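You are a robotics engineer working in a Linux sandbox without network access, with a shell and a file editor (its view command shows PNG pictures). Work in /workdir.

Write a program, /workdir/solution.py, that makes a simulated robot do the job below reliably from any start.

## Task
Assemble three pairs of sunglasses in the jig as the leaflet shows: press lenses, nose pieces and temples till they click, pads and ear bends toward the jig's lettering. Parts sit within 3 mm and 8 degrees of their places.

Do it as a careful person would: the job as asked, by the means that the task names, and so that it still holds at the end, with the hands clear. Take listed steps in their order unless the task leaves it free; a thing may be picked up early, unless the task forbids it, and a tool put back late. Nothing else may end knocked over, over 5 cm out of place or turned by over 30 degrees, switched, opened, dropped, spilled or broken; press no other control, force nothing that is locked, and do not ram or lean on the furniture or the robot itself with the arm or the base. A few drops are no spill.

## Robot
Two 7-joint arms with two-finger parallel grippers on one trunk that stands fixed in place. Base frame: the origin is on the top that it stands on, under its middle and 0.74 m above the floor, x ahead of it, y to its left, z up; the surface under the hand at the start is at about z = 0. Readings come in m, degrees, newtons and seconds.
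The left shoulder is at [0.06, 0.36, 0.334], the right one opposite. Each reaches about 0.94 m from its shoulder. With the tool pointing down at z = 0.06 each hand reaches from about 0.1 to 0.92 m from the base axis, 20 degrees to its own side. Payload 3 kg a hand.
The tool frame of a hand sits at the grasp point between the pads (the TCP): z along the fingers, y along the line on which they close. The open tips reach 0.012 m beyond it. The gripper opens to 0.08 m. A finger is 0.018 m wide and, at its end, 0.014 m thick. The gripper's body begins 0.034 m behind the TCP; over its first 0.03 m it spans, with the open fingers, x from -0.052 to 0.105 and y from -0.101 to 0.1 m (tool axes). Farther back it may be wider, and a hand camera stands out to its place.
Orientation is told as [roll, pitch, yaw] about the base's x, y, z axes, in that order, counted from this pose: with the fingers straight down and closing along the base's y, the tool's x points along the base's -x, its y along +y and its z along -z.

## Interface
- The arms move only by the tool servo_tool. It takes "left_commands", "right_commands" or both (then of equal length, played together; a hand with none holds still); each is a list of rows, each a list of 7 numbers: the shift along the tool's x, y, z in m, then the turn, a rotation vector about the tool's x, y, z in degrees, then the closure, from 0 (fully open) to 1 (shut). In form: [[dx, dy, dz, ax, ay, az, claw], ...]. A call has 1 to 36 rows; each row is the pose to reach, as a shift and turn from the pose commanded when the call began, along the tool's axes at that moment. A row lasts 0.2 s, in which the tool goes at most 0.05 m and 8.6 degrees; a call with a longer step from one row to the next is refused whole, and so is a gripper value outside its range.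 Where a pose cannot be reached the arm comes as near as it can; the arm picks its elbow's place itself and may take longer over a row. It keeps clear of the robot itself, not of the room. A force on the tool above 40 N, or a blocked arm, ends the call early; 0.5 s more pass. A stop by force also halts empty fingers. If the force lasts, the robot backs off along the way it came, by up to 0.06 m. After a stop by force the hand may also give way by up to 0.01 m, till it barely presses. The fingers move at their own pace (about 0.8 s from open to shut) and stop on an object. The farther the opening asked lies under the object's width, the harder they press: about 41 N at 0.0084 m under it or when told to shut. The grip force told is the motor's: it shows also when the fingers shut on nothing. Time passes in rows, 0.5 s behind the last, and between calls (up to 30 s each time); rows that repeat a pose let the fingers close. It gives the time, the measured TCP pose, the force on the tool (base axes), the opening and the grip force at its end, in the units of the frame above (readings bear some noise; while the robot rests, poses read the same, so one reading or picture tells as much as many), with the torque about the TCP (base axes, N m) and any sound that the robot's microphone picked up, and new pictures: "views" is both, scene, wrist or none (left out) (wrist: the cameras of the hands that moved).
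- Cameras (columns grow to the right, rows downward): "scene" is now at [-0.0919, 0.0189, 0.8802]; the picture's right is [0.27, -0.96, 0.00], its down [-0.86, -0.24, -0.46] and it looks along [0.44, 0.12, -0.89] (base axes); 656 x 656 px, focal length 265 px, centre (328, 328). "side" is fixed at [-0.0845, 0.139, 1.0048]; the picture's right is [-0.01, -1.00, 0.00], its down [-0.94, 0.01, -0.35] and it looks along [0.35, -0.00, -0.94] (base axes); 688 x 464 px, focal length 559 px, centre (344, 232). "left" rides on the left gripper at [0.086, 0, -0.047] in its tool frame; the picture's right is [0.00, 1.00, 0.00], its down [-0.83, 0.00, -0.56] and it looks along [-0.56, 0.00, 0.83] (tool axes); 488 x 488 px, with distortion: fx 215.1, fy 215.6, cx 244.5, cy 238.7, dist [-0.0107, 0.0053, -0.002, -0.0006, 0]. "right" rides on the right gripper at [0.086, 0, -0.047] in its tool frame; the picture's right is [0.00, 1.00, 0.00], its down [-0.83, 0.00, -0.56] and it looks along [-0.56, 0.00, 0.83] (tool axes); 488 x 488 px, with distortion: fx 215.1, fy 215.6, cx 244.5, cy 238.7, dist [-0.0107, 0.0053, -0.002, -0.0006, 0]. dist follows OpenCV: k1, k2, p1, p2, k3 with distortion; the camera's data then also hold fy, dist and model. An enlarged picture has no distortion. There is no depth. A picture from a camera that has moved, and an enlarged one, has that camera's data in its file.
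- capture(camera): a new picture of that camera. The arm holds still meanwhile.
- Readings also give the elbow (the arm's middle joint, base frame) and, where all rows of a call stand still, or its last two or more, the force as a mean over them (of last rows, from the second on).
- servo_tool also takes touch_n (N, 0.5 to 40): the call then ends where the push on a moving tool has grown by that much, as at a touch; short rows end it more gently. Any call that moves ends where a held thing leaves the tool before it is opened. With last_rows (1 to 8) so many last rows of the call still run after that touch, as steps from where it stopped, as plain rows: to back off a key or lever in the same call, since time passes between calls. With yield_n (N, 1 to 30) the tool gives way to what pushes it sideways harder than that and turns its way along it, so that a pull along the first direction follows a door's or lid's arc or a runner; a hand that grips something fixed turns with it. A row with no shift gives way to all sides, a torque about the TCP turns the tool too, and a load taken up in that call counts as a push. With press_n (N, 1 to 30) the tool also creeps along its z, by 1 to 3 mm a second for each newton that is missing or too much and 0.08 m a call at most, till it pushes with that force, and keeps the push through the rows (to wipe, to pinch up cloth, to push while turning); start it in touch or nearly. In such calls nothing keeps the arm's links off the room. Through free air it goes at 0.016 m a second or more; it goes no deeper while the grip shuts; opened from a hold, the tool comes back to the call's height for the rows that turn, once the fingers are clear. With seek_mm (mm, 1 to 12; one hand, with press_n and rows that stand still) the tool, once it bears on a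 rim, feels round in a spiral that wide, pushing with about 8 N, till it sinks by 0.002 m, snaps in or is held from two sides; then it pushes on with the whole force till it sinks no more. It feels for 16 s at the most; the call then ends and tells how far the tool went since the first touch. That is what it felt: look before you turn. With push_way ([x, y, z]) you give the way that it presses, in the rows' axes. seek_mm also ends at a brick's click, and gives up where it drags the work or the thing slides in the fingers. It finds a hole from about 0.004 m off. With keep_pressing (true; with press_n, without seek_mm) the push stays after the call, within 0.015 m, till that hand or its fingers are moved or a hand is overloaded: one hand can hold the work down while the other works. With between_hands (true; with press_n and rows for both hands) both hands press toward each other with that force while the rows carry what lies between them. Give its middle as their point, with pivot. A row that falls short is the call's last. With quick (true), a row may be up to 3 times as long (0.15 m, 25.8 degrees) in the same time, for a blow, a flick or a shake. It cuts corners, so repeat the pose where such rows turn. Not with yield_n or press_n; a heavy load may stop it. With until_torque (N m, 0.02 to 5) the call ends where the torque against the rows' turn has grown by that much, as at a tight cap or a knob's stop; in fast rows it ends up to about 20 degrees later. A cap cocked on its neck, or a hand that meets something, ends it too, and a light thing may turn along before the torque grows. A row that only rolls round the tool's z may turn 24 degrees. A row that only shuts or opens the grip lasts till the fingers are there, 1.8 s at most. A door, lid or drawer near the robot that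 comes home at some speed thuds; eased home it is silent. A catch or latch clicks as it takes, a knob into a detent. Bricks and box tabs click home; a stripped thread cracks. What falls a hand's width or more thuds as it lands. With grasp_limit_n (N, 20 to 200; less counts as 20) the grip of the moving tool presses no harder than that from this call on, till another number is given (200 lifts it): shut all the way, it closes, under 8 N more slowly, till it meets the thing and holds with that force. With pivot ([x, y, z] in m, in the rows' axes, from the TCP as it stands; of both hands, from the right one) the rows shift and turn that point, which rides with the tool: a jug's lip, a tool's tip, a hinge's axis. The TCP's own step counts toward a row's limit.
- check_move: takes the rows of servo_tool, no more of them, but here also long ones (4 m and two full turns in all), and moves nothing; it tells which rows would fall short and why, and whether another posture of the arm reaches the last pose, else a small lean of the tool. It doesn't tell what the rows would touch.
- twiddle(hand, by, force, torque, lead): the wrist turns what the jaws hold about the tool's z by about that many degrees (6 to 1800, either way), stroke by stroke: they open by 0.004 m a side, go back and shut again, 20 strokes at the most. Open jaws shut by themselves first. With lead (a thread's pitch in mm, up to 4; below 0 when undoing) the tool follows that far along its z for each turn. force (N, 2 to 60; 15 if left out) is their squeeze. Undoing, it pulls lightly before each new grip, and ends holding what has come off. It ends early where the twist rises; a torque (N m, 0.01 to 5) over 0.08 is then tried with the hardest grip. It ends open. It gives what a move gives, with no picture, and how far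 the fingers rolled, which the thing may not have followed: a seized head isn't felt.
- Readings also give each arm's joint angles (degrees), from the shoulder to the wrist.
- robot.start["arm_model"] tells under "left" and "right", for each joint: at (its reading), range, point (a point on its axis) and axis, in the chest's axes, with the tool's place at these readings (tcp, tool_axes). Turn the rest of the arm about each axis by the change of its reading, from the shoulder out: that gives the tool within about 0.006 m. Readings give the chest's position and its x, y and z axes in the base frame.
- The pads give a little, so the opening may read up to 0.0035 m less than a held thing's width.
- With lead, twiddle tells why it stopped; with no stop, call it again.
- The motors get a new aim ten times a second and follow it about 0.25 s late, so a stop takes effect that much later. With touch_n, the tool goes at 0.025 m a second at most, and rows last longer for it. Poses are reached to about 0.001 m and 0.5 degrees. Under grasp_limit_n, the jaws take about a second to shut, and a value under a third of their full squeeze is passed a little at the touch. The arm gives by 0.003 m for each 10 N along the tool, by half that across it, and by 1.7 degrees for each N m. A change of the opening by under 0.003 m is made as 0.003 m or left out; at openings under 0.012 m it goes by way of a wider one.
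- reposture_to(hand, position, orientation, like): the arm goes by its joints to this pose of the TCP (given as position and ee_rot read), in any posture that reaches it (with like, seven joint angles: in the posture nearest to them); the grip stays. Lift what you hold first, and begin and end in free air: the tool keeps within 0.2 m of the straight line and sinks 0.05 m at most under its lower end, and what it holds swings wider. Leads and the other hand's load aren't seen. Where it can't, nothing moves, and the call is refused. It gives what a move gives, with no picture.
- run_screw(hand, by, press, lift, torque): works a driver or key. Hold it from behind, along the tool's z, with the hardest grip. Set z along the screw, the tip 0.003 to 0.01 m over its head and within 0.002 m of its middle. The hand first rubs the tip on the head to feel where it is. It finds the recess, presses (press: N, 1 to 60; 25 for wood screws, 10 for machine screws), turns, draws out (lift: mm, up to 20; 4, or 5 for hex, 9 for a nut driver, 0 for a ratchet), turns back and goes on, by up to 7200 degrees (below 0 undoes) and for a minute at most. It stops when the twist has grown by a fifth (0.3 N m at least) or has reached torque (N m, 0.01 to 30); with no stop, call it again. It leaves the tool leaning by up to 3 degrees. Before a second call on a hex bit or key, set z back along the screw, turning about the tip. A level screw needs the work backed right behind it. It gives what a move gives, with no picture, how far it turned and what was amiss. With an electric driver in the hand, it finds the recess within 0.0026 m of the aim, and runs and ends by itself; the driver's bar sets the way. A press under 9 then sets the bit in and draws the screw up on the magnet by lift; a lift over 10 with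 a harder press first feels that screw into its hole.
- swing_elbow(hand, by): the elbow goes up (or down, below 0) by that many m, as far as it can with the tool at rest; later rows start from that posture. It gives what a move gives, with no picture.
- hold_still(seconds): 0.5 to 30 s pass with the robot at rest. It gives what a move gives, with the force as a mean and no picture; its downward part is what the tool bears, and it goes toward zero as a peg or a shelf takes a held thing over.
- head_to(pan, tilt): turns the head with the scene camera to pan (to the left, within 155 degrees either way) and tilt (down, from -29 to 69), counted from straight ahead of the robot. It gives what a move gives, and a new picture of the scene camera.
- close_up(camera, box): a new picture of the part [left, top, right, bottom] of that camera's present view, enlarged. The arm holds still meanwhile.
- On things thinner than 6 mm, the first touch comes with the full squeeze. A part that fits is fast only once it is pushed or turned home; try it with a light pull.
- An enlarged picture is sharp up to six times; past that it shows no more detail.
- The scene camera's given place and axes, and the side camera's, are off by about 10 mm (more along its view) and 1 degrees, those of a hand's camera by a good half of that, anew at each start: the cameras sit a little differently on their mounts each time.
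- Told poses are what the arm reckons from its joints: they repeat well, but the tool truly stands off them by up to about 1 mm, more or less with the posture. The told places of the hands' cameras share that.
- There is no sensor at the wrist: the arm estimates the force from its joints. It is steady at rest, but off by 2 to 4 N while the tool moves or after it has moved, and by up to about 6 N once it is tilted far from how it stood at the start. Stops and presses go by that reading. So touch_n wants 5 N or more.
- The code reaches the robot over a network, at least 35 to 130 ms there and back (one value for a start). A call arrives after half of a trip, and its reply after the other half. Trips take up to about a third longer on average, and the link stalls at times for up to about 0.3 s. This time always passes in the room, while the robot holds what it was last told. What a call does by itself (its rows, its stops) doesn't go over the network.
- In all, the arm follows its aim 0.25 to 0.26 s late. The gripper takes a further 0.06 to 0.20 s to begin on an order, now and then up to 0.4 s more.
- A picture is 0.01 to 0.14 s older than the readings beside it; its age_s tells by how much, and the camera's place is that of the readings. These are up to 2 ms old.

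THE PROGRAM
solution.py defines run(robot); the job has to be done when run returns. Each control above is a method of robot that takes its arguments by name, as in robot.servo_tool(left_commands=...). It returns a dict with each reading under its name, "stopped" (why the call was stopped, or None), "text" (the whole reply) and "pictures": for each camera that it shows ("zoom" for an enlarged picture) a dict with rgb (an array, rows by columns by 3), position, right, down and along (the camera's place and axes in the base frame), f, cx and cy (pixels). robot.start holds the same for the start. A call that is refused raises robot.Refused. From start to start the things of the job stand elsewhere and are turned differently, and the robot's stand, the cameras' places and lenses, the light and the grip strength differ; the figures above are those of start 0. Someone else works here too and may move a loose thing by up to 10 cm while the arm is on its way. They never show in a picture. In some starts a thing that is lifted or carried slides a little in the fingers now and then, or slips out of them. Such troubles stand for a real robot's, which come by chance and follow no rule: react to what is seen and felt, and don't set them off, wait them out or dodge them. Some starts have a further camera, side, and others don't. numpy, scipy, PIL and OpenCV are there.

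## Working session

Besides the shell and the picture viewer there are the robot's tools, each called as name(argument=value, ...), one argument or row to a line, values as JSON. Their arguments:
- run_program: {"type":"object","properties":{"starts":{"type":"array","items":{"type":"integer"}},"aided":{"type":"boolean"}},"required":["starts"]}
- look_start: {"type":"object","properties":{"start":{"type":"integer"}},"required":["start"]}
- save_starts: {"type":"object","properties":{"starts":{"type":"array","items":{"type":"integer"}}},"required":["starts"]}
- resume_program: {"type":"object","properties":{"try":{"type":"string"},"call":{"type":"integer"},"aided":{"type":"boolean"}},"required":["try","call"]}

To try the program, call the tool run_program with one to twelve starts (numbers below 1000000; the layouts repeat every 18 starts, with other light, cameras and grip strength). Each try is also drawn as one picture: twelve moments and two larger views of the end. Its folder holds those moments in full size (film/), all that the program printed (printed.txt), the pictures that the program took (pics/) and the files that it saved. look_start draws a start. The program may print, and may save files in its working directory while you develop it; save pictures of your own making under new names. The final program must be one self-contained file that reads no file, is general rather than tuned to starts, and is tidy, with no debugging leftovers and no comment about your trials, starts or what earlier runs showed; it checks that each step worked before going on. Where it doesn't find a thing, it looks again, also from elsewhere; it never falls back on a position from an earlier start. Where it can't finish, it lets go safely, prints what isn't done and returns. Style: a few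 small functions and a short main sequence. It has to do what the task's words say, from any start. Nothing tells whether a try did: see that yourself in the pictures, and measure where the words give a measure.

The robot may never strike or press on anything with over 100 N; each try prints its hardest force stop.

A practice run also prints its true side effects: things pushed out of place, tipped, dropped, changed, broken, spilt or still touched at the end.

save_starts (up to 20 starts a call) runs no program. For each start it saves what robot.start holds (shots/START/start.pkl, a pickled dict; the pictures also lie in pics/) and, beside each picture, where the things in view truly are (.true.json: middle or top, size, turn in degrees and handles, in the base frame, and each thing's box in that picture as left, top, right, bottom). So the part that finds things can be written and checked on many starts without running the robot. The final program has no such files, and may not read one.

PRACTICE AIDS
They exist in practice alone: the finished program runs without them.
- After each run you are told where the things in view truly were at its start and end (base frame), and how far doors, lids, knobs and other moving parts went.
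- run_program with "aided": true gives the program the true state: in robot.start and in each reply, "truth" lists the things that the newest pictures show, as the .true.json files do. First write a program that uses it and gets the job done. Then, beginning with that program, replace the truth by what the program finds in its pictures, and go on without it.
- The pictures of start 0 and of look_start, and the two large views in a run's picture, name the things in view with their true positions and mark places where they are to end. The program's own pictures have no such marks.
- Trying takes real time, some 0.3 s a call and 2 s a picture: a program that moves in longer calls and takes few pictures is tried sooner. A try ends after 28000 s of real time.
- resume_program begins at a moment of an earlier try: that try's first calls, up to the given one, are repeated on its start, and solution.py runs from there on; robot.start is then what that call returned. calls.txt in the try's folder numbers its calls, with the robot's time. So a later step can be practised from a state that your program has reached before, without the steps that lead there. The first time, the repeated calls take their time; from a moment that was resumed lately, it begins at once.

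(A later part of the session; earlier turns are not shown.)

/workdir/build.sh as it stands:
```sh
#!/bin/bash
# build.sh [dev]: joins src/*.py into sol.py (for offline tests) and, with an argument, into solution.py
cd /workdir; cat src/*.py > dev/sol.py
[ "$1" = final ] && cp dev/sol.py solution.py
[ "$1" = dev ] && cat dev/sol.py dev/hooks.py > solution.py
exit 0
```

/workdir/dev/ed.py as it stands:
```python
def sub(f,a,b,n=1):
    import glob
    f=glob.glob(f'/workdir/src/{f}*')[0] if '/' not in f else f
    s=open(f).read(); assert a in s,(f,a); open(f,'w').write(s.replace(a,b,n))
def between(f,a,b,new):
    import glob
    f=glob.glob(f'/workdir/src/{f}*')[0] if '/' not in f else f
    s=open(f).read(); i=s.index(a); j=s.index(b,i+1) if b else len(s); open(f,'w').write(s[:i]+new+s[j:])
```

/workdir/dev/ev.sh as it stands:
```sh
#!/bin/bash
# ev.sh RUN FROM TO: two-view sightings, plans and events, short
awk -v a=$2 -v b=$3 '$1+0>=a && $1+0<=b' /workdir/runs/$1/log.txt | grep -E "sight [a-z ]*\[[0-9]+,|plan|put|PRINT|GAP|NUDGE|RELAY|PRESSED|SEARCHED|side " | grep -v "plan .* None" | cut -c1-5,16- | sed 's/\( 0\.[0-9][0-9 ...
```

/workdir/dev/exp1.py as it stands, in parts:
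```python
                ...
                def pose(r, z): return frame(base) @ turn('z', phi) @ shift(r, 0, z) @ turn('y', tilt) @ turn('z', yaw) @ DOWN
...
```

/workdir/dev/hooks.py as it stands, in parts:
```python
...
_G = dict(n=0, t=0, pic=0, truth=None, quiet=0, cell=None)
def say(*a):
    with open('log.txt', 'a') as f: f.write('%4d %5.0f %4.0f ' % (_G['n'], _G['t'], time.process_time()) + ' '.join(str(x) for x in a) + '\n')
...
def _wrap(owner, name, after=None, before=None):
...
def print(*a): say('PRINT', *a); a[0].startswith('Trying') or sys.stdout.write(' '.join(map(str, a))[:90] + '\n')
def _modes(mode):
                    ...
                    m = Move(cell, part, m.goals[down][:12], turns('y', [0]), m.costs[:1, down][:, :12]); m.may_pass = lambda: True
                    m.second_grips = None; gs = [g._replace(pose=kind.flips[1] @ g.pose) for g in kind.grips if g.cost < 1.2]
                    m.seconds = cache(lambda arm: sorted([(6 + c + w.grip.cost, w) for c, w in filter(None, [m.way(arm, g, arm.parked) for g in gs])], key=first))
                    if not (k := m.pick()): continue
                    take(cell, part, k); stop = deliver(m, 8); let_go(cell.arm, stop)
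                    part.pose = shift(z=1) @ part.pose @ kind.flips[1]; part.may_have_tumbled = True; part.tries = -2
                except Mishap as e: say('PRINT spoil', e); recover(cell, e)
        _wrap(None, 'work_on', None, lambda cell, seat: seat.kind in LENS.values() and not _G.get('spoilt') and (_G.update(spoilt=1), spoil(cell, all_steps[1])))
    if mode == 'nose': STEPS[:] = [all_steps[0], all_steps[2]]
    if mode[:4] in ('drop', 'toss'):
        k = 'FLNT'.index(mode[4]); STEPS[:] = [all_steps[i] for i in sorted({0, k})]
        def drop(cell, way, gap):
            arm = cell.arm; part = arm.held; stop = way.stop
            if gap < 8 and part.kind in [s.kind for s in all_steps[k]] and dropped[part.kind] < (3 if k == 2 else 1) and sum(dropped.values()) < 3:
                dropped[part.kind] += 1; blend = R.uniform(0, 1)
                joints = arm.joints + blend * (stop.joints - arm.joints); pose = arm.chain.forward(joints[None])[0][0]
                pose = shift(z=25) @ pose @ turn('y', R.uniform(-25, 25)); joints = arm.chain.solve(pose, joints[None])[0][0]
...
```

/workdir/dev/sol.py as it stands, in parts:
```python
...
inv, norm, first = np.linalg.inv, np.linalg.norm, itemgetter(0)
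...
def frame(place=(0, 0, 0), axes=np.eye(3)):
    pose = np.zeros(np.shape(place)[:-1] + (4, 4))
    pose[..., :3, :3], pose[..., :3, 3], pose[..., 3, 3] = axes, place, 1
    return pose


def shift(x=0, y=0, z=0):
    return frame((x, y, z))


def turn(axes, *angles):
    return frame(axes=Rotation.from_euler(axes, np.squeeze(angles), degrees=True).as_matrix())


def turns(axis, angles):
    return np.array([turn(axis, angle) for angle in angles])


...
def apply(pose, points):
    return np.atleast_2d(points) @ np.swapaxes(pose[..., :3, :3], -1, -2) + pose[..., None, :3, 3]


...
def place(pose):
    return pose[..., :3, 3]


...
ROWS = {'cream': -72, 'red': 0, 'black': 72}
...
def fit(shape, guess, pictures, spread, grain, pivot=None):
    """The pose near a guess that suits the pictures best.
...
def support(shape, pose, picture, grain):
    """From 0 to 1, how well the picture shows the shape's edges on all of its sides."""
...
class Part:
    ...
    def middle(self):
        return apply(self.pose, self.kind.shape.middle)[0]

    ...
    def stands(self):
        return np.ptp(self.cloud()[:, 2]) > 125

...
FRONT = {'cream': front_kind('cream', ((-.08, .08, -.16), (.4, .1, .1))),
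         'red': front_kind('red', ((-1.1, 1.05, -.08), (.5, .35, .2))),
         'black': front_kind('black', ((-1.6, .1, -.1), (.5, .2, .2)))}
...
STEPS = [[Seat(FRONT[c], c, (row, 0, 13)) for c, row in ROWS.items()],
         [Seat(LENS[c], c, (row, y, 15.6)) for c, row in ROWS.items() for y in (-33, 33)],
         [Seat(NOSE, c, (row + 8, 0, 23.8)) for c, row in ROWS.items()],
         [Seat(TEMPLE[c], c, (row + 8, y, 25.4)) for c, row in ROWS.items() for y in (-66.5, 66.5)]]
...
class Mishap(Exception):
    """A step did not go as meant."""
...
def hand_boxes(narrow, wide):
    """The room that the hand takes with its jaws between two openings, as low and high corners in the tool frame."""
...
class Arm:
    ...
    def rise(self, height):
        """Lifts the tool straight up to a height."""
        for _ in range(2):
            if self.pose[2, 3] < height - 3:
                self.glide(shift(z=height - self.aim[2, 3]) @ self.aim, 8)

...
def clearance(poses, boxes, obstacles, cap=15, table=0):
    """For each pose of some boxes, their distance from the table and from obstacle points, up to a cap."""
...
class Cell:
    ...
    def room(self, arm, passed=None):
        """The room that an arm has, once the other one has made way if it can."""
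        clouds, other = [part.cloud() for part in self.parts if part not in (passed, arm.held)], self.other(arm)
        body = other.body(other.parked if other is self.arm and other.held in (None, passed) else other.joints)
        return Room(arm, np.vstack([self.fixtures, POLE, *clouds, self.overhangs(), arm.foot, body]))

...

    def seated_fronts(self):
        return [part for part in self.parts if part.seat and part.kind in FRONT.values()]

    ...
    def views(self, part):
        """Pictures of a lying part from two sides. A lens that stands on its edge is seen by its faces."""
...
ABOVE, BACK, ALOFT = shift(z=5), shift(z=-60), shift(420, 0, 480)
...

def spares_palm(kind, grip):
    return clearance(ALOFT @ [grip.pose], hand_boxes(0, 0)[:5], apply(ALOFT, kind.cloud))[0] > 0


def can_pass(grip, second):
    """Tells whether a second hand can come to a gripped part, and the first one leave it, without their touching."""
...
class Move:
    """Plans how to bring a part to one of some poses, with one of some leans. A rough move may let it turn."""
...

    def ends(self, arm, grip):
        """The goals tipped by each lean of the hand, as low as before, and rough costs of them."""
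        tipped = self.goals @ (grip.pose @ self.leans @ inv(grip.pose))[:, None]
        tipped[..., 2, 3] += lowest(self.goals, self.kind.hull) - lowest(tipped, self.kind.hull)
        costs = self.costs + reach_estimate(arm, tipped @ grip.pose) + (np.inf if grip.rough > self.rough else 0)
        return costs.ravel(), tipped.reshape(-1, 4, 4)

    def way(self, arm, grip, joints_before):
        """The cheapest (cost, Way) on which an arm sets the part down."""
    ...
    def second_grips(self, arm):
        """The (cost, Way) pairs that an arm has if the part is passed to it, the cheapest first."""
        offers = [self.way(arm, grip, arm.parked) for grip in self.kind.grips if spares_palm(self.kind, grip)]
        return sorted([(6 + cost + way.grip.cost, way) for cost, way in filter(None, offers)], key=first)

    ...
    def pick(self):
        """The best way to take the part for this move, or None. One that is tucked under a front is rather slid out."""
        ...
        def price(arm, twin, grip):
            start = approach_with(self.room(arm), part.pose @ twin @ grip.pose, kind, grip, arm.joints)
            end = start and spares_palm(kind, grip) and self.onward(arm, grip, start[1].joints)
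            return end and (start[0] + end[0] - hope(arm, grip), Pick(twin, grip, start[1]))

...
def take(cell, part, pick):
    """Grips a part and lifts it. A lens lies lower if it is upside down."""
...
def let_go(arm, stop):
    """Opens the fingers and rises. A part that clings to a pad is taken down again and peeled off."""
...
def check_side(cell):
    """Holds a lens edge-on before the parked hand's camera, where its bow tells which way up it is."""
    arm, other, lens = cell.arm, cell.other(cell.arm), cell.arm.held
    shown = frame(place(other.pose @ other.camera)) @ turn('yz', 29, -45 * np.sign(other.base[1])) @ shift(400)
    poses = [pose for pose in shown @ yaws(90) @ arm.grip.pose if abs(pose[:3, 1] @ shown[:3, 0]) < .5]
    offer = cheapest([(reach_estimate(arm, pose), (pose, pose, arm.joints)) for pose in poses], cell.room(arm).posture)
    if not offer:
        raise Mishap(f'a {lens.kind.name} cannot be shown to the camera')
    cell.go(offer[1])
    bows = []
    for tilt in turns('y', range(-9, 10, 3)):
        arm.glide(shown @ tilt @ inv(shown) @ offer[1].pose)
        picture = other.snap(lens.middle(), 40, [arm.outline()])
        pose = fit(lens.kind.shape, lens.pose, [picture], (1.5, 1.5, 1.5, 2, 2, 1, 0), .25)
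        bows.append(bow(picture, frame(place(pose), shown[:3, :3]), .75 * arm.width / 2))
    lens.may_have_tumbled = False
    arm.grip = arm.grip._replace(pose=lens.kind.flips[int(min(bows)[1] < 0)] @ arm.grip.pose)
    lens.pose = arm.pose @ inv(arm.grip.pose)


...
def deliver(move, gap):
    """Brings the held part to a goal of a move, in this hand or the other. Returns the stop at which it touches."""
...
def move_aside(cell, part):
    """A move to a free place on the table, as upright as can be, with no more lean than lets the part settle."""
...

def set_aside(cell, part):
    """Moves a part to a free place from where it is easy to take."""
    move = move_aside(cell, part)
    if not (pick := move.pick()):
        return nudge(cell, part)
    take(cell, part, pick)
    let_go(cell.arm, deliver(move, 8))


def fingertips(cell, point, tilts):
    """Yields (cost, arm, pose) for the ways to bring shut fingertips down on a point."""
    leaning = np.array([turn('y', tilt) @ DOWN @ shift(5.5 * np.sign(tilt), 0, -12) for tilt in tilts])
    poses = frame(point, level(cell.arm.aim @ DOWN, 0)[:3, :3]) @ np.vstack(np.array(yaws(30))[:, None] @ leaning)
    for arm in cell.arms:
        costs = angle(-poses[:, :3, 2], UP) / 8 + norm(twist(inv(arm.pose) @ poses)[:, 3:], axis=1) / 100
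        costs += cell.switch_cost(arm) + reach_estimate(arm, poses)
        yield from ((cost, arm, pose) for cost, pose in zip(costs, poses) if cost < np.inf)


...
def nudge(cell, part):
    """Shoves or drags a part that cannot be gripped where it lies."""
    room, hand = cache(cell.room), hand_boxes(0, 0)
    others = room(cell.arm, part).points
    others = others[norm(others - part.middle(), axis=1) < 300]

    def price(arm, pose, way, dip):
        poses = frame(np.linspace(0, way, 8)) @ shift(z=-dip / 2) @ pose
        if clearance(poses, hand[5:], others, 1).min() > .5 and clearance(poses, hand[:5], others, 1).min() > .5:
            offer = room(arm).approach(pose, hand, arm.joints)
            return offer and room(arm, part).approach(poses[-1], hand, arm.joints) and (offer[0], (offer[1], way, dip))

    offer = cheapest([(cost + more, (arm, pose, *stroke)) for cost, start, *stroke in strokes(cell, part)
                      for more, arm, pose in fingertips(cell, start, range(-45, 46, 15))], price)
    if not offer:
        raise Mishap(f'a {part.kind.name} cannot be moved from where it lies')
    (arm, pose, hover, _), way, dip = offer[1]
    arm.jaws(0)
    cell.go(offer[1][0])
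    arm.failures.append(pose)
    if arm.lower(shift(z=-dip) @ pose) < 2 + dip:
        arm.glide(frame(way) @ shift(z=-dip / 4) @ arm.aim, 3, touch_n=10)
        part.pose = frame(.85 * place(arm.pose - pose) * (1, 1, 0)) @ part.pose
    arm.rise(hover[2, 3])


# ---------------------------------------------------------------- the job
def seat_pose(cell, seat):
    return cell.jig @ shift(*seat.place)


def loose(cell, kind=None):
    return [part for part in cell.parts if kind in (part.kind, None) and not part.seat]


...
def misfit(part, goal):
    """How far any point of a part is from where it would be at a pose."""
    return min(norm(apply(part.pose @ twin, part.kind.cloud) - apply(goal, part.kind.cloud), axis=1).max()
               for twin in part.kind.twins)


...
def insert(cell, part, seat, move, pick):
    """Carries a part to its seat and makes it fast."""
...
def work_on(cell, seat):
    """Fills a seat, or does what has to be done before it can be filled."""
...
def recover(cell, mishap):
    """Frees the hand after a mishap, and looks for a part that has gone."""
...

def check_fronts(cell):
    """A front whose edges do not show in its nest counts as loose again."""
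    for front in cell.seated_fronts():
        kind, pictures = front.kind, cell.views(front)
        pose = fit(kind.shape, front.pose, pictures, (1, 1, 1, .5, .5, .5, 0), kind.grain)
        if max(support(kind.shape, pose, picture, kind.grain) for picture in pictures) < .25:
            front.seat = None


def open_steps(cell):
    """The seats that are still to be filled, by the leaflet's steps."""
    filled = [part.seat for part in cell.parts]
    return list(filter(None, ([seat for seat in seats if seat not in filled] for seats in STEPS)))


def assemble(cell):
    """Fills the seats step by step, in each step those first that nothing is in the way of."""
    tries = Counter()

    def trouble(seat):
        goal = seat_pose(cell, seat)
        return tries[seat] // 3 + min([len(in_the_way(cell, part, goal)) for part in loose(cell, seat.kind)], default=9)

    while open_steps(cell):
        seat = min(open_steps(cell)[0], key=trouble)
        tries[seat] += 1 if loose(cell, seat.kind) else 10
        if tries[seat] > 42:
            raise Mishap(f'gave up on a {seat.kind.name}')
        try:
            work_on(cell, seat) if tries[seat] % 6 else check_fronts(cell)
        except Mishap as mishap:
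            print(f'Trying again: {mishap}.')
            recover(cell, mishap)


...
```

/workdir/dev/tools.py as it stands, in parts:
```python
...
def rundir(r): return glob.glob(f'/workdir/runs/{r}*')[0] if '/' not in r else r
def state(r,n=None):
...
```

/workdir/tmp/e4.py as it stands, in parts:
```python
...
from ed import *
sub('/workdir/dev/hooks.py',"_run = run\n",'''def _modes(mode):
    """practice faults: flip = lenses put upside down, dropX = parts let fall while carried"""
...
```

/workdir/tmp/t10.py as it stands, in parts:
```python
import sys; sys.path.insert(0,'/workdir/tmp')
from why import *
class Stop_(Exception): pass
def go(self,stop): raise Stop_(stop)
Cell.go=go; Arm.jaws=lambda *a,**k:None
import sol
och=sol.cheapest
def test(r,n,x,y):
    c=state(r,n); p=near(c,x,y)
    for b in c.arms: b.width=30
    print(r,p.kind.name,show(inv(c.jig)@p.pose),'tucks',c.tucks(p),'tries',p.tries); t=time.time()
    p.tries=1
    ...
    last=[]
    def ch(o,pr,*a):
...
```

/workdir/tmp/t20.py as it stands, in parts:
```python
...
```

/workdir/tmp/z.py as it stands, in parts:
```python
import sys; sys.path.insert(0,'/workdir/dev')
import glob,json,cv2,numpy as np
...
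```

```bash
cd /workdir; cat > tmp/e1.py <<'E'
import sys; sys.path.insert(0,'/workdir/dev')
from ed import *
sub('70','''        clouds, other = [part.cloud() for part in self.parts if part not in (passed, arm.held)], self.other(arm)
''','''        clouds = [part.cloud() for part in self.parts if not {part, self.front_of(part)} & {passed, arm.held}]
        other = self.other(arm)
''')
sub('70','''    def seated_fronts(self):''','''    def front_of(self, part):
        """The front that a part is fast in, or else the part itself."""
        return next((front for front in self.parts if part.seat and front.kind is FRONT[part.seat.colour]), part)

    def load(self, front):
        """The points of the parts that are fast in a front, in its own frame."""
        seats = [part.seat for part in self.parts if part is not front and self.front_of(part) is front]
        clouds = [seat.kind.cloud + seat.place - (ROWS[seat.colour], 0, 13) for seat in seats]
        return np.vstack([np.zeros((0, 3)), *clouds])

    def seated_fronts(self):''')
sub('80','''def spares_palm(kind, grip):
    return clearance(ALOFT @ [grip.pose], hand_boxes(0, 0)[:5], apply(ALOFT, kind.cloud))[0] > 0


''','')
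sub('80','''    def ends(self, arm, grip):''','''    def can_hold(self, grip):
        """Tells whether a grip keeps the palm off the part, and the whole hand off what is fast in it."""
        boxes = hand_boxes(grip.width, grip.opening)
        return all(clearance(ALOFT @ [grip.pose], hand, apply(ALOFT, cloud))[0] > 0
                   for hand, cloud in ((boxes[:5], self.kind.cloud), (boxes, self.cell.load(self.part))))

    def ends(self, arm, grip):''')
sub('80','if spares_palm(self.kind, grip)]','if self.can_hold(grip)]')
sub('80','start and spares_palm(kind, grip) and','start and self.can_hold(grip) and')
between('80','def check_fronts','def open_steps','''def check_fronts(cell):
    """A front counts as loose again if its edges do not show in its nest, or show better beside it."""
    for front in cell.seated_fronts():
        kind, pictures = front.kind, cell.views(front)
        poses = [fit(kind.shape, front.pose, pictures, spread, kind.grain)
                 for spread in ((1, 1, 1, .5, .5, .5, 0), (2.5, 2, 1.5, 2, 2, 2, 0))]
        marks = [np.mean([support(kind.shape, pose, picture, kind.grain) for picture in pictures]) for pose in poses]
        best = np.argmax(np.multiply(marks, (1.1, 1)))
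        if marks[best] < .25 or misfit(front, poses[best]) > 5.5:
            print(f'Trying again: a {kind.name} has left its nest.')
            front.seat, front.pose = None, poses[best]


''')
sub('80','''    while open_steps(cell):
        seat = min(open_steps(cell)[0], key=trouble)
''','''    while steps := open_steps(cell):
        seat = min(steps[0], key=trouble)
''')
sub('80','''            work_on(cell, seat) if tries[seat] % 6 else check_fronts(cell)
''','''            if tries[seat] % 6:
                work_on(cell, seat)
            if tries[seat] % 6 == 0 or len(open_steps(cell)) < len(steps):
                check_fronts(cell)
''')
sub('80','''        assemble(cell)
        check_fronts(cell)
''','''        assemble(cell)
''')
sub('80','''"""Fills the seats step by step, in each step those first that nothing is in the way of."""''','''"""Fills the seats step by step, in each step those first that nothing is in the way of.

    The fronts are checked after each step, and when a seat gives trouble."""''')
between('80','def set_aside','def fingertips','''def set_aside(cell, part):
    """Moves a part to a free place from where it is easy to take. Temples that wall it in have to make way."""
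    move = move_aside(cell, part)
    if pick := move.pick():
        take(cell, part, pick)
        let_go(cell.arm, deliver(move, 8))
    elif not nudge(cell, part):
        walls = [(norm(other.middle() - part.middle()), other) for other in loose(cell) if other.stands()]
        distance, temple = min(walls, key=first, default=(np.inf, None))
        if part.stands() or part.tries < 3 or distance > 170:
            raise Mishap(f'a {part.kind.name} cannot be moved from where it lies')
        set_aside(cell, temple)


''')
sub('80','''    """Shoves or drags a part that cannot be gripped where it lies."""''','''    """Shoves or drags a part that cannot be gripped where it lies. Tells whether there was a way to."""''')
sub('80','''    if not offer:
        raise Mishap(f'a {part.kind.name} cannot be moved from where it lies')
    (arm, pose, hover, _), way, dip''','''    if not offer:
        return False
    (arm, pose, hover, _), way, dip''')
sub('80','''        part.pose = frame(.85 * place(arm.pose - pose) * (1, 1, 0)) @ part.pose
    arm.rise(hover[2, 3])
''','''        part.pose = frame(.85 * place(arm.pose - pose) * (1, 1, 0)) @ part.pose
    arm.rise(hover[2, 3])
    return True
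''')
E
python tmp/e1.py; grep -n spares_palm src/* dev/*.py tmp/*.py | head; ./build.sh dev; cat > tmp/t25.py <<'E'
import sys; sys.path.insert(0,'/workdir/tmp')
from t20 import *
# displaced fronts with lenses in: is there a pick?
for r in ('039_start96','039_start91','038_start80'):
  d=rundir(r); n=[int(l.split()[0]) for l in open(d+'/log.txt') if 'WORK nose' in l][0]
  for col in ROWS:
    out=[]
    for dx,dz,rx,rz in ((-4,3,3,3),(-7,2.6,3,6),(-10,0,0,8),(5,3,-3,3),(8,4,0,0)):
        c=state(r,n); f=next(p for p in c.parts if p.kind is FRONT[col]); seat=f.seat; goal=seat_pose(c,seat); f.seat=None; f.tries=1
        for b in c.arms: b.width=30
        f.pose=goal@shift(dx,0,dz)@turn('xz',rx,rz)
        k=Move(c,f,goal[None],turns('x',f.kind.leans)).pick(); out.append(k and '%d/%.1f'%(k.grip.opening,k.grip.cost))
        if not k: k=move_aside(c,f).pick(); out[-1]='aside %s'%(k and '%d/%.1f'%(k.grip.opening,k.grip.cost))
    print(r,col,len(c.load(f)),out,flush=True)
E
python tmp/t25.py
```

```text
dev/sol.py:1336:def spares_palm(kind, grip):
dev/sol.py:1378:        offers = [self.way(arm, grip, arm.parked) for grip in self.kind.grips if spares_palm(self.kind, grip)]
dev/sol.py:1396:            end = start and spares_palm(kind, grip) and self.onward(arm, grip, start[1].joints)
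tmp/e1.py:18:sub('80','''def spares_palm(kind, grip):
tmp/e1.py:30:sub('80','if spares_palm(self.kind, grip)]','if self.can_hold(grip)]')
tmp/e1.py:31:sub('80','start and spares_palm(kind, grip) and','start and self.can_hold(grip) and')
039_start96 cream 1376 ['52/2.5', '52/2.5', '52/2.5', '52/2.5', '24/3.5']
039_start96 red 1644 ['63/2.5', '63/2.5', 'aside None', '24/3.5', '24/3.5']
039_start96 black 1816 ['aside 24/3.8', 'aside 24/3.5', 'aside None', 'aside None', 'aside None']
039_start91 cream 1376 ['52/2.5', '52/2.5', '52/2.5', '52/2.5', '24/3.5']
039_start91 red 1644 ['63/2.5', '63/2.5', 'aside None', '24/3.5', '24/3.5']
039_start91 black 1816 ['24/3.5', '24/3.5', 'aside None', '56/2.5', '56/2.5']
038_start80 cream 1376 ['52/2.5', '52/2.5', '52/2.5', '52/2.5', '24/3.5']
038_start80 red 1644 ['63/2.5', '63/2.5', 'aside None', '63/2.8', '24/3.5']
038_start80 black 1816 ['24/3.5', '24/3.5', 'aside None', '56/2.5', '56/2.5']
```

save_starts(
  starts=[109,127,145,163],
)

```text
shots/109: start.pkl, pics/000_scene.true.json, pics/000_right.true.json, pics/000_left.true.json, pics/000_side.true.json
shots/127: start.pkl, pics/000_scene.true.json, pics/000_right.true.json, pics/000_left.true.json, pics/000_side.true.json
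shots/145: start.pkl, pics/000_scene.true.json, pics/000_right.true.json, pics/000_left.true.json, pics/000_side.true.json
shots/163: start.pkl, pics/000_scene.true.json, pics/000_right.true.json, pics/000_left.true.json, pics/000_side.true.json
```

```bash
cd /workdir; cat > tmp/e2.py <<'E'
import sys; sys.path.insert(0,'/workdir/dev')
from ed import *
sub('/workdir/dev/hooks.py',"    if mode == 'nose':","""    if mode == 'fronts': STEPS[:] = all_steps[:1]
    if mode == 'lay':
        STEPS[:] = [all_steps[0], all_steps[3]]
        def lay(r, cell):
            for _ in range(2):
                try: set_aside(cell, min([p for p in cell.parts if p.stands()], key=lambda p: p.pose[0, 3]))
                except Mishap as e: say('PRINT spoil', e); recover(cell, e)
        _wrap(Cell, 'prepare', lay)
    if mode[:5] == 'shove':
        STEPS[:] = all_steps[:3]
        def shove(cell):
            if len(open_steps(cell)) == 1 and not _G.get('spoilt'):
                _G['spoilt'] = 1
                for colour, off in eval(mode[5:]):
                    front = next(p for p in cell.parts if p.kind is FRONT[colour]); seat, goal = front.seat, front.pose; say('WORK spoil', colour)
                    try:
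                        m = Move(cell, front, (goal @ shift(off[0], 0, 3) @ turn('z', off[1]))[None], turns('x', [0]))
                        take(cell, front, m.pick()); let_go(cell.arm, deliver(m, 9))
                    except Exception as e: say('PRINT spoil', repr(e))
                    front.pose = goal
        _wrap(None, 'check_fronts', None, shove)
    if mode == 'nose':""")
E
python tmp/e2.py; cat > tmp/modes.txt <<'E'
37 lay
38 shove[('black',(-4,3))]
36 shove[('red',(5,-2)),('cream',(-3,4))]
109 fronts
127 fronts
145 fronts
163 fronts
E
./build.sh dev
```

```text
(no output)
```

run_program(
  starts=[109,127,145,163,37,38,36],
)

```text
start 109: the program ran to its end; ended at 622 s after 305 calls; force stops 0; side effects: none; picture: runs/045_start109/film.png
truly, at the start (base frame, m): black sunglass front middle [0.397, 0.026, 0.022], turned -68.0 degrees; red sunglass front middle [0.205, 0.12, 0.006], turned 100.0 degrees; cream sunglass front middle [0.225, 0.375, 0.009], turned -94.0 degrees; square green lens middle [0.301, -0.147, 0.024], turned -92.0 degrees; black click-in temple middle [0.385, 0.373, 0.078], turned -180.0 degrees; square green lens middle [0.292, -0.225, 0.023], turned -88.0 degrees; black click-in temple middle [0.345, 0.373, 0.078], turned -180.0 degrees; nose piece middle [0.199, -0.21, 0.005], turned -112.0 degrees; round brown lens middle [0.437, -0.14, 0.024], turned -90.0 degrees; red click-in temple middle [0.305, 0.373, 0.078], turned -180.0 degrees; round brown lens middle [0.427, -0.207, 0.024], turned -97.0 degrees; red click-in temple middle [0.265, 0.373, 0.078], turned -180.0 degrees; nose piece middle [0.499, -0.336, 0.005], turned 30.0 degrees; oval blue lens middle [0.365, -0.14, 0.024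], turned -90.0 degrees; cream click-in temple middle [0.465, 0.373, 0.078], turned -180.0 degrees; oval blue lens middle [0.363, -0.21, 0.024], turned -83.0 degrees
truly, at the end (base frame, m): black sunglass front middle [0.437, 0.02, 0.019], turned -90.0 degrees; red sunglass front middle [0.365, 0.02, 0.019], turned -90.0 degrees; cream sunglass front middle [0.293, 0.02, 0.019], turned -90.0 degrees; square green lens middle [0.301, -0.147, 0.024], turned -92.0 degrees; black click-in temple middle [0.385, 0.373, 0.078], turned -180.0 degrees; square green lens middle [0.292, -0.225, 0.023], turned -88.0 degrees; black click-in temple middle [0.345, 0.373, 0.078], turned -180.0 degrees; nose piece middle [0.199, -0.21, 0.005], turned -112.0 degrees; round brown lens middle [0.437, -0.14, 0.024], turned -90.0 degrees; red click-in temple middle [0.305, 0.373, 0.078], turned -180.0 degrees; round brown lens middle [0.427, -0.207, 0.024], turned -97.0 degrees; red click-in temple middle [0.265, 0.373, 0.078], turned -180.0 degrees; nose piece middle [0.499, -0.336, 0.005], turned 30.0 degrees; oval blue lens middle [0.365, -0.14, 0.024], turned -90.0 degrees; cream click-in temple middle [0.465, 0.373, 0.078], turned -180.0 degrees; oval blue lens middle [0.363, -0.21, 0.024], turned -83.0 degrees
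All parts are on their seats.

start 127: the program ran to its end; ended at 548 s after 280 calls; force stops 1, the hardest at 40 N; side effects: none; picture: runs/045_start127/film.png
truly, at the start (base frame, m): black sunglass front middle [0.397, 0.026, 0.022], turned -68.0 degrees; red sunglass front middle [0.205, 0.12, 0.006], turned 100.0 degrees; cream sunglass front middle [0.225, 0.375, 0.009], turned -94.0 degrees; square green lens middle [0.301, -0.147, 0.024], turned -92.0 degrees; black click-in temple middle [0.385, 0.373, 0.078], turned -180.0 degrees; square green lens middle [0.292, -0.225, 0.023], turned -88.0 degrees; black click-in temple middle [0.345, 0.373, 0.078], turned -180.0 degrees; nose piece middle [0.199, -0.21, 0.005], turned -112.0 degrees; round brown lens middle [0.437, -0.14, 0.024], turned -90.0 degrees; red click-in temple middle [0.305, 0.373, 0.078], turned -180.0 degrees; round brown lens middle [0.427, -0.207, 0.024], turned -97.0 degrees; red click-in temple middle [0.265, 0.373, 0.078], turned -180.0 degrees; nose piece middle [0.499, -0.336, 0.005], turned 30.0 degrees; oval blue lens middle [0.365, -0.14, 0.024], turned -90.0 degrees; cream click-in temple middle [0.465, 0.373, 0.078], turned -180.0 degrees; oval blue lens middle [0.363, -0.21, 0.024], turned -83.0 degrees
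truly, at the end (base frame, m): black sunglass front middle [0.437, 0.02, 0.019], turned -90.0 degrees; red sunglass front middle [0.365, 0.02, 0.019], turned -90.0 degrees; cream sunglass front middle [0.293, 0.02, 0.019], turned -90.0 degrees; square green lens middle [0.301, -0.147, 0.024], turned -92.0 degrees; black click-in temple middle [0.385, 0.373, 0.078], turned -180.0 degrees; square green lens middle [0.292, -0.225, 0.023], turned -88.0 degrees; black click-in temple middle [0.345, 0.373, 0.078], turned -180.0 degrees; nose piece middle [0.199, -0.21, 0.005], turned -112.0 degrees; round brown lens middle [0.437, -0.14, 0.024], turned -90.0 degrees; red click-in temple middle [0.305, 0.373, 0.078], turned -180.0 degrees; round brown lens middle [0.427, -0.207, 0.024], turned -97.0 degrees; red click-in temple middle [0.265, 0.373, 0.078], turned -180.0 degrees; nose piece middle [0.499, -0.336, 0.005], turned 30.0 degrees; oval blue lens middle [0.365, -0.14, 0.024], turned -90.0 degrees; cream click-in temple middle [0.465, 0.373, 0.078], turned -180.0 degrees; oval blue lens middle [0.363, -0.21, 0.024], turned -83.0 degrees
All parts are on their seats.

start 145: the program ran to its end; ended at 795 s after 386 calls; force stops 1, the hardest at 40 N; side effects: none; picture: runs/045_start145/film.png
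truly, at the start (base frame, m): black sunglass front middle [0.397, 0.026, 0.022], turned -68.0 degrees; red sunglass front middle [0.205, 0.12, 0.006], turned 100.0 degrees; cream sunglass front middle [0.225, 0.375, 0.009], turned -94.0 degrees; square green lens middle [0.301, -0.147, 0.024], turned -92.0 degrees; black click-in temple middle [0.385, 0.373, 0.078], turned -180.0 degrees; square green lens middle [0.292, -0.225, 0.023], turned -88.0 degrees; black click-in temple middle [0.345, 0.373, 0.078], turned -180.0 degrees; nose piece middle [0.199, -0.21, 0.005], turned -112.0 degrees; round brown lens middle [0.437, -0.14, 0.024], turned -90.0 degrees; red click-in temple middle [0.305, 0.373, 0.078], turned -180.0 degrees; round brown lens middle [0.427, -0.207, 0.024], turned -97.0 degrees; red click-in temple middle [0.265, 0.373, 0.078], turned -180.0 degrees; nose piece middle [0.499, -0.336, 0.005], turned 30.0 degrees; oval blue lens middle [0.365, -0.14, 0.024], turned -90.0 degrees; cream click-in temple middle [0.465, 0.373, 0.078], turned -180.0 degrees; oval blue lens middle [0.363, -0.21, 0.024], turned -83.0 degrees
truly, at the end (base frame, m): black sunglass front middle [0.437, 0.02, 0.019], turned -90.0 degrees; red sunglass front middle [0.365, 0.02, 0.019], turned -90.0 degrees; cream sunglass front middle [0.293, 0.02, 0.019], turned -90.0 degrees; square green lens middle [0.301, -0.147, 0.024], turned -92.0 degrees; black click-in temple middle [0.385, 0.373, 0.078], turned -180.0 degrees; square green lens middle [0.292, -0.225, 0.023], turned -88.0 degrees; black click-in temple middle [0.345, 0.373, 0.078], turned -180.0 degrees; nose piece middle [0.199, -0.21, 0.005], turned -112.0 degrees; round brown lens middle [0.437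, -0.14, 0.024], turned -90.0 degrees; red click-in temple middle [0.305, 0.373, 0.078], turned -180.0 degrees; round brown lens middle [0.427, -0.207, 0.024], turned -97.0 degrees; red click-in temple middle [0.265, 0.373, 0.078], turned -180.0 degrees; nose piece middle [0.499, -0.336, 0.005], turned 30.0 degrees; oval blue lens middle [0.365, -0.14, 0.024], turned -90.0 degrees; cream click-in temple middle [0.465, 0.373, 0.078], turned -180.0 degrees; oval blue lens middle [0.363, -0.21, 0.024], turned -83.0 degrees
All parts are on their seats.

start 163: the program ran to its end; ended at 763 s after 361 calls; force stops 0; side effects: none; picture: runs/045_start163/film.png
truly, at the start (base frame, m): black sunglass front middle [0.397, 0.026, 0.022], turned -68.0 degrees; red sunglass front middle [0.205, 0.12, 0.006], turned 100.0 degrees; cream sunglass front middle [0.225, 0.375, 0.009], turned -94.0 degrees; square green lens middle [0.301, -0.147, 0.024], turned -92.0 degrees; black click-in temple middle [0.385, 0.373, 0.078], turned -180.0 degrees; square green lens middle [0.292, -0.225, 0.023], turned -88.0 degrees; black click-in temple middle [0.345, 0.373, 0.078], turned -180.0 degrees; nose piece middle [0.199, -0.21, 0.005], turned -112.0 degrees; round brown lens middle [0.437, -0.14, 0.024], turned -90.0 degrees; red click-in temple middle [0.305, 0.373, 0.078], turned -180.0 degrees; round brown lens middle [0.427, -0.207, 0.024], turned -97.0 degrees; red click-in temple middle [0.265, 0.373, 0.078], turned -180.0 degrees; nose piece middle [0.499, -0.336, 0.005], turned 30.0 degrees; oval blue lens middle [0.365, -0.14, 0.024], turned -90.0 degrees; cream click-in temple middle [0.465, 0.373, 0.078], turned -180.0 degrees; oval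 blue lens middle [0.363, -0.21, 0.024], turned -83.0 degrees
truly, at the end (base frame, m): black sunglass front middle [0.437, 0.02, 0.019], turned -90.0 degrees; red sunglass front middle [0.365, 0.02, 0.019], turned -90.0 degrees; cream sunglass front middle [0.293, 0.02, 0.019], turned -90.0 degrees; square green lens middle [0.301, -0.147, 0.024], turned -92.0 degrees; black click-in temple middle [0.385, 0.373, 0.078], turned -180.0 degrees; square green lens middle [0.292, -0.225, 0.023], turned -88.0 degrees; black click-in temple middle [0.345, 0.373, 0.078], turned -180.0 degrees; nose piece middle [0.199, -0.21, 0.005], turned -112.0 degrees; round brown lens middle [0.437, -0.14, 0.024], turned -90.0 degrees; red click-in temple middle [0.305, 0.373, 0.078], turned -180.0 degrees; round brown lens middle [0.427, -0.207, 0.024], turned -97.0 degrees; red click-in temple middle [0.265, 0.373, 0.078], turned -180.0 degrees; nose piece middle [0.499, -0.336, 0.005], turned 30.0 degrees; oval blue lens middle [0.365, -0.14, 0.024], turned -90.0 degrees; cream click-in temple middle [0.465, 0.373, 0.078], turned -180.0 degrees; oval blue lens middle [0.363, -0.21, 0.024], turned -83.0 degrees
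All parts are on their seats.

start 37: the program ran to its end; ended at 1340 s after 706 calls; force stops 1, the hardest at 40 N; side effects: none; picture: runs/045_start37/film.png
truly, at the start (base frame, m): black sunglass front middle [0.397, 0.026, 0.022], turned -68.0 degrees; red sunglass front middle [0.205, 0.12, 0.006], turned 100.0 degrees; cream sunglass front middle [0.225, 0.375, 0.009], turned -94.0 degrees; square green lens middle [0.301, -0.147, 0.024], turned -92.0 degrees; black click-in temple middle [0.385, 0.373, 0.078], turned -180.0 degrees; square green lens middle [0.292, -0.225, 0.023], turned -88.0 degrees; black click-in temple middle [0.345, 0.373, 0.078], turned -180.0 degrees; nose piece middle [0.199, -0.21, 0.005], turned -112.0 degrees; round brown lens middle [0.437, -0.14, 0.024], turned -90.0 degrees; red click-in temple middle [0.305, 0.373, 0.078], turned -180.0 degrees; round brown lens middle [0.427, -0.207, 0.024], turned -97.0 degrees; red click-in temple middle [0.265, 0.373, 0.078], turned -180.0 degrees; nose piece middle [0.499, -0.336, 0.005], turned 30.0 degrees; oval blue lens middle [0.365, -0.14, 0.024], turned -90.0 degrees; cream click-in temple middle [0.465, 0.373, 0.078], turned -180.0 degrees; oval blue lens middle [0.363, -0.21, 0.024], turned -83.0 degrees
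truly, at the end (base frame, m): black sunglass front middle [0.437, 0.02, 0.019], turned -90.0 degrees; red sunglass front middle [0.365, 0.02, 0.019], turned -90.0 degrees; cream sunglass front middle [0.293, 0.02, 0.019], turned -90.0 degrees; square green lens middle [0.301, -0.147, 0.024], turned -92.0 degrees; black click-in temple middle [0.431, 0.087, 0.091], turned -90.0 degrees; square green lens middle [0.292, -0.225, 0.023], turned -88.0 degrees; black click-in temple middle [0.43, -0.046, 0.091], turned -90.0 degrees; nose piece middle [0.199, -0.21, 0.005], turned -112.0 degrees; round brown lens middle [0.437, -0.14, 0.024], turned -90.0 degrees; red click-in temple middle [0.359, 0.087, 0.091], turned -89.0 degrees; round brown lens middle [0.427, -0.207, 0.024], turned -97.0 degrees; red click-in temple middle [0.359, -0.046, 0.091], turned -91.0 degrees; nose piece middle [0.499, -0.336, 0.005], turned 30.0 degrees; oval blue lens middle [0.365, -0.14, 0.024], turned -90.0 degrees; cream click-in temple middle [0.287, 0.086, 0.091], turned -90.0 degrees; oval blue lens middle [0.363, -0.21, 0.024], turned -83.0 degrees
All parts are on their seats.

start 38: the program ran to its end; ended at 1344 s after 761 calls; force stops 1, the hardest at 40 N; side effects: none; picture: runs/045_start38/film.png
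truly, at the start (base frame, m): black sunglass front middle [0.552, 0.309, 0.006], turned 143.0 degrees; red sunglass front middle [0.319, 0.097, 0.02], turned -82.0 degrees; cream sunglass front middle [0.436, 0.148, 0.024], turned -96.0 degrees; square green lens middle [0.298, -0.237, 0.024], turned -82.0 degrees; black click-in temple middle [0.385, 0.273, 0.078], turned -180.0 degrees; square green lens middle [0.293, -0.312, 0.024], turned -90.0 degrees; black click-in temple middle [0.345, 0.273, 0.078], turned -180.0 degrees; nose piece middle [0.3, -0.168, 0.013], turned -48.0 degrees; round brown lens middle [0.43, -0.247, 0.024], turned -84.0 degrees; red click-in temple middle [0.305, 0.273, 0.078], turned -180.0 degrees; round brown lens middle [0.434, -0.313, 0.024], turned -87.0 degrees; red click-in temple middle [0.265, 0.273, 0.078], turned -180.0 degrees; nose piece middle [0.281, -0.393, 0.014], turned 112.0 degrees; oval blue lens middle [0.365, -0.24, 0.024], turned -90.0 degrees; cream click-in temple middle [0.465, 0.273, 0.078], turned -180.0 degrees; oval blue lens middle [0.361, -0.314, 0.024], turned -90.0 degrees
truly, at the end (base frame, m): black sunglass front middle [0.437, -0.08, 0.019], turned -90.0 degrees; red sunglass front middle [0.365, -0.08, 0.019], turned -90.0 degrees; cream sunglass front middle [0.293, -0.08, 0.019], turned -90.0 degrees; square green lens middle [0.437, -0.113, 0.016], turned -90.0 degrees; black click-in temple middle [0.385, 0.273, 0.078], turned -180.0 degrees; square green lens middle [0.437, -0.047, 0.016], turned -90.0 degrees; black click-in temple middle [0.345, 0.273, 0.078], turned -180.0 degrees; nose piece middle [0.368, -0.08, 0.024], turned -91.0 degrees; round brown lens middle [0.365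, -0.113, 0.016], turned -135.0 degrees; red click-in temple middle [0.305, 0.273, 0.078], turned -180.0 degrees; round brown lens middle [0.365, -0.047, 0.016], turned -83.0 degrees; red click-in temple middle [0.265, 0.273, 0.078], turned -180.0 degrees; nose piece middle [0.296, -0.08, 0.024], turned -90.0 degrees; oval blue lens middle [0.293, -0.113, 0.016], turned -89.0 degrees; cream click-in temple middle [0.465, 0.273, 0.078], turned -180.0 degrees; oval blue lens middle [0.293, -0.047, 0.016], turned -89.0 degrees
All parts are on their seats.

start 36: the program ran to its end; ended at 1638 s after 887 calls; force stops 4, the hardest at 48 N; side effects: none; picture: runs/045_start36/film.png
truly, at the start (base frame, m): black sunglass front middle [0.489, 0.165, 0.011], turned 92.0 degrees; red sunglass front middle [0.39, 0.154, 0.022], turned -84.0 degrees; cream sunglass front middle [0.385, -0.006, 0.019], turned -36.0 degrees; square green lens middle [0.292, -0.149, 0.024], turned -89.0 degrees; black click-in temple middle [0.385, 0.373, 0.078], turned 180.0 degrees; square green lens middle [0.293, -0.212, 0.024], turned -90.0 degrees; black click-in temple middle [0.345, 0.373, 0.078], turned 180.0 degrees; nose piece middle [0.151, 0.03, 0.005], turned -77.0 degrees; round brown lens middle [0.437, -0.14, 0.024], turned -90.0 degrees; red click-in temple middle [0.305, 0.373, 0.078], turned 180.0 degrees; round brown lens middle [0.429, -0.205, 0.024], turned -87.0 degrees; red click-in temple middle [0.265, 0.373, 0.078], turned 180.0 degrees; nose piece middle [0.192, 0.089, 0.005], turned 111.0 degrees; oval blue lens middle [0.365, -0.14, 0.024], turned -90.0 degrees; cream click-in temple middle [0.465, 0.373, 0.078], turned 180.0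 degrees; oval blue lens middle [0.364, -0.225, 0.023], turned -93.0 degrees
truly, at the end (base frame, m): black sunglass front middle [0.437, 0.02, 0.019], turned -90.0 degrees; red sunglass front middle [0.365, 0.02, 0.019], turned -90.0 degrees; cream sunglass front middle [0.293, 0.02, 0.019], turned -90.0 degrees; square green lens middle [0.437, -0.013, 0.016], turned -90.0 degrees; black click-in temple middle [0.385, 0.373, 0.078], turned 180.0 degrees; square green lens middle [0.437, 0.053, 0.016], turned -90.0 degrees; black click-in temple middle [0.345, 0.373, 0.078], turned 180.0 degrees; nose piece middle [0.439, 0.02, 0.024], turned -91.0 degrees; round brown lens middle [0.365, 0.053, 0.016], turned -173.0 degrees; red click-in temple middle [0.305, 0.373, 0.078], turned 180.0 degrees; round brown lens middle [0.365, -0.013, 0.016], turned -88.0 degrees; red click-in temple middle [0.265, 0.373, 0.078], turned 180.0 degrees; nose piece middle [0.367, 0.02, 0.024], turned -89.0 degrees; oval blue lens middle [0.293, -0.013, 0.016], turned -89.0 degrees; cream click-in temple middle [0.465, 0.373, 0.078], turned 180.0 degrees; oval blue lens middle [0.293, 0.053, 0.016], turned -90.0 degrees
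All parts are on their seats.
```

```bash
cd /workdir; for s in 109 127 145 163; do echo == $s; bash dev/ev.sh 045_start$s 0 9999 | grep -v "GAP\|goal\|red\|black" | cut -c1-110; done
```

```text
== 109
 73 sight N [22, 23] 0.46 [131 -351 4][-0 0 120] 
 83 sight N [25, 26] 0.47 [-160 -232 4][-1 -1 -21] 
 89 sight green lens [28, 29] 0.62 [-72 -244 21][44 -2 -0] 
 98 sight N [31, 32] 0.24 [177 -183 5][87 7 -177] 
 132 SEARCHED missing []
 136 sight cream front [47, 48] 0.40 [-138 354 3 ][0 -9 -3] 
 136 ASIDE NUDGE
 161 sight cream front [49, 50] 0.12 [-138 281 5][-3 -11 9] 
 161 a cream front is no longer where it was.
 166 SEARCHED missing []
 171 sight cream front [53, 54] 0.37 [-142 348 3][0 -8 -1] 
 171 ASIDE NUDGE
 246 sight cream front [69, 70] 0.51 [-146 365 -0][-0 0 -7] 
 246 plan cream front left cost 3 open 24 pick [-130 431 17][-0 -0 -97]
 287 sight cream front [74, 75] 0.53 [-71 0 12][0 -1 -0] 
 303 PRINT All parts are on their seats.
== 127
 80 sight N [24, 25] 0.32 [-161 -231 6][-0 2 -22] 
 86 sight green lens [27, 28] 0.20 [-71 -243 23][20 -20 82] 
 90 sight green lens [29, 30] 0.58 [-73 -244 23][44 -2 -0] 
 100 sight N [32, 33] 0.16 [175 -183 7][81 2 -172] 
 140 sight cream front [48, 49] 0.42 [-137 355 3][-0 -9 -3] 
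 140 SEARCHED missing []
 147 sight cream front [50, 51] 0.45 [-137 355 3][-0 -9 -3] 
 147 ASIDE NUDGE
 164 sight cream front [52, 53] 0.46 [-141 377 2][-0 -5 -2] 
 164 plan cream front left cost 3 open 24 pick [-132 444 20 ][5 -0 -92]
 199 sight cream front [57, 58] 0.47 [-71 0 12 ][-0 -1 -0] 
 278 PRINT All parts are on their seats.
== 145
 82 sight N [24, 25] 0.49 [-161 -232 3][0 0 -21] 
 88 sight green lens [27, 28] 0.58 [-73 -245 21][-44 2 179] 
 98 sight N [30, 31] 0.22 [175 -184 6][86 19 -177] 
 132 SEARCHED missing []
 136 sight cream front [46, 47] 0.48 [-138 355 2][-0 -8 -3] 
 136 ASIDE NUDGE
 156 sight cream front [48, 49] 0.11 [-138 281 7][-3 -9 8] 
 156 a cream front is no longer where it was.
 165 sight cream front [51, 52] 0.38 [-140 349 3][0 -5 -3 ] 
 165 SEARCHED missing []
 169 sight cream front [53, 54] 0.45 [-140 348 2][-0 -7 -2] 
 169 ASIDE NUDGE
 252 sight cream front [69, 70] 0.36 [-141 348 3][-0 -5 -2] 
 252 ASIDE NUDGE
 265 sight cream front [71, 72] 0.52 [-143 355 -0][-0 0 -5] 
 265 ASIDE NUDGE
 298 sight cream front [77, 78] 0.15 [-151 285 1 ][-0 -0 -4] 
 298 a cream front is no longer where it was.
 303 SEARCHED missing []
 309 sight cream front [81, 82] 0.43 [-144 352 0][0 -0 -6 ] 
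 309 ASIDE NUDGE
 324 sight cream front [83, 84] 0.52 [-147 371 -0][-0 0 -10] 
 324 plan cream front left cost 3 open 24 pick [-127 436 18 ][-0 -0 -100]
 368 sight cream front [88, 89] 0.46 [-73 0 14][0 0 -0 ] 
 384 PRINT All parts are on their seats.
== 163
 71 sight N [22, 23] 0.49 [132 -350 5][-0 -0 120] 
 82 sight N [25, 26] 0.46 [-160 -231 5][-0 0 -21] 
 86 sight N [27, 28] 0.50 [-160 -231 5][0 -0 -21] 
 92 sight green lens [30, 31] 0.60 [-72 -244 23][44 -2 -0] 
 100 sight N [33, 34] 0.21 [177 -182 6][87 4 -175] 
 107 sight N [35, 36] 0.14 [177 -182 9][-7 -10 -167 ] 
 136 SEARCHED missing []
 140 sight cream front [51, 52] 0.47 [-138 355 3][-0 -8 -3] 
 140 ASIDE NUDGE
 161 sight cream front [53, 54] 0.08 [-156 288 0][-0 -2 157] 
 161 a cream front is no longer where it was.
 169 sight cream front [56, 57] 0.35 [-142 349 4][-0 -5 -2 ] 
 169 SEARCHED missing []
 174 sight cream front [58, 59] 0.35 [-142 349 4][-0 -5 -2 ] 
 174 ASIDE NUDGE
 257 sight cream front [74, 75] 0.50 [-142 349 3][-0 -7 -2] 
 257 ASIDE NUDGE
 279 sight cream front [76, 77] 0.50 [-144 354 0][-0 -0 -5] 
 279 ASIDE NUDGE
 314 sight cream front [82, 83] 0.41 [-165 321 0][0 0 -5] 
 314 plan cream front right cost 5 open 15 pick [-151 297 15][-0 40 -73]
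 345 sight cream front [87, 88] 0.57 [-71 -0 13][-0 0 0 ] 
 359 PRINT All parts are on their seats.
```

```bash
cd /workdir; for s in 38 36; do echo == $s; n=$(grep -m1 "WORK spoil" runs/045_start$s/log.txt | awk '{print $1}'); bash dev/ev.sh 045_start$s $n $((n+220)) | cut -c1-110; done; echo == 37; grep "PRINT\|RELAY\|PASSED" runs/045_start37/log.txt | cut -c1-120
```

```text
== 38
 529 PRESSED green lens True
 529 plan black front left cost 2 open 56 pick [72 33 26][0 -0 -90]
 537  goal [68 0 16][0 0 3]
 543 GAP black front 1.5
 564 a black front has left its nest.
 571 sight black front [127, 128] 0.35 [68 -0 17][2 -1 2] 
 571 plan black front left cost 3 open 24 pick [73 66 37 ][1 2 -87]
 580  goal [72 0 13][0 0 -0]
 586 GAP black front 0.7
 597 sight black front [132, 133] 0.32 [72 0 12 ][0 -0 0] 
 619 sight N [140, 141] 0.33 [-89 -314 13][-30 9 -162] 
 619 plan N right cost 2 open 26 pick [-79 -318 25][25 9 46]
 631  goal [-64 0 23][-0 0 0]
 639 GAP N 1.6
 649 sight N [145, 146] 0.55 [-63 0 25][0 0 0] 
 661 PRESSED N True
 665 sight N [147, 148] 0.60 [-159 19 4][0 0 0] 
 665 plan N right cost 0 open 30 pick [-168 20 14][0 0 18]
 674  goal [8 -0 23][0 0 -0]
 680 GAP N 2.2
 688 sight N [152, 153] 0.58 [8 0 25][0 -0 -0] 
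 701 PRESSED N True
 705 sight N [154, 155] 0.47 [-161 97 5][-0 0 -45 ] 
 705 plan N right cost 0 open 30 pick [-166 104 14][0 0 -27]
 713  goal [80 -0 23][0 0 -0]
 720 GAP N 1.5
 729 sight N [159, 160] 0.55 [80 0 24][0 0 -1 ] 
 743 PRESSED N True
== 36
 474 PRESSED green lens True
 474 plan red front left cost 2 open 63 pick [0 33 26][0 -0 -90]
 482  goal [5 0 16][0 0 -2]
 488 GAP red front 3.0
 492 plan cream front left cost 2 open 52 pick [-72 -33 26][0 -0 -90]
 500  goal [-75 0 16][0 0 4]
 506 GAP cream front 2.9
 517 a cream front has left its nest.
 521 a red front has left its nest.
 533 sight cream front [123, 124] 0.43 [-75 -0 15][2 -2 2] 
 533 plan cream front left cost 2 open 52 pick [-74 -33 28][2 2 -87 ]
 542  goal [-72 0 13][0 0 0]
 548 GAP cream front -0.5
 559 sight cream front [128, 129] 0.42 [-71 0 13][0 -0 0] 
 563 sight red front [130, 131] 0.44 [4 0 15][2 -1 -3] 
 563 plan red front right cost 2 open 63 pick [5 32 31][-1 -2 86]
 572  goal [0 -0 13][0 0 0]
 578 GAP red front 0.1
 589 sight red front [135, 136] 0.45 [0 0 11][0 -0 -0] 
 606 sight N [143, 144] 0.49 [143 -41 4][-1 -1 -128] 
 606 plan N left cost 3 open 31 rough pick [143 -34 14][0 -12 -10]
 615  goal [-165 -54 4][0 0 90]
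 622 GAP N 0.2
 632 sight N [147, 148] 0.53 [-166 -54 5][0 0 89] 
 632 plan N left cost 0 open 30 pick [-164 -63 14 ][0 -0 -107]
 640  goal [-64 -0 23][0 0 -0]
 647 GAP N 3.1
 659 sight N [152, 153] 0.50 [-64 -0 24][0 0 1] 
 674 PRESSED N False
 689 PRESSED N False
 689 a N did not click.
 694 sight N [154, 155] 0.42 [-63 0 22][-179 -1 -0] 
 694 plan N right cost 5 open 31 rough pick [-68 -2 35][0 -35 -70]
== 37
 205   403  132 PRINT Trying again: the right arm was stopped on its way.
 221   436  136 PRINT Trying again: the right arm was stopped on its way.
 250   500  141 PRINT Trying again: a cream front slipped out of the fingers.
 344   677  169 PRINT Trying again: the fingers missed a cream front.
 359   700  174 PRINT Trying again: the fingers missed a cream front.
 509   973  206 PRINT Trying again: the fingers missed a red temple.
 573  1102  232 PRINT Trying again: a red temple slipped out of the fingers.
 704  1334  267 PRINT All parts are on their seats.
```

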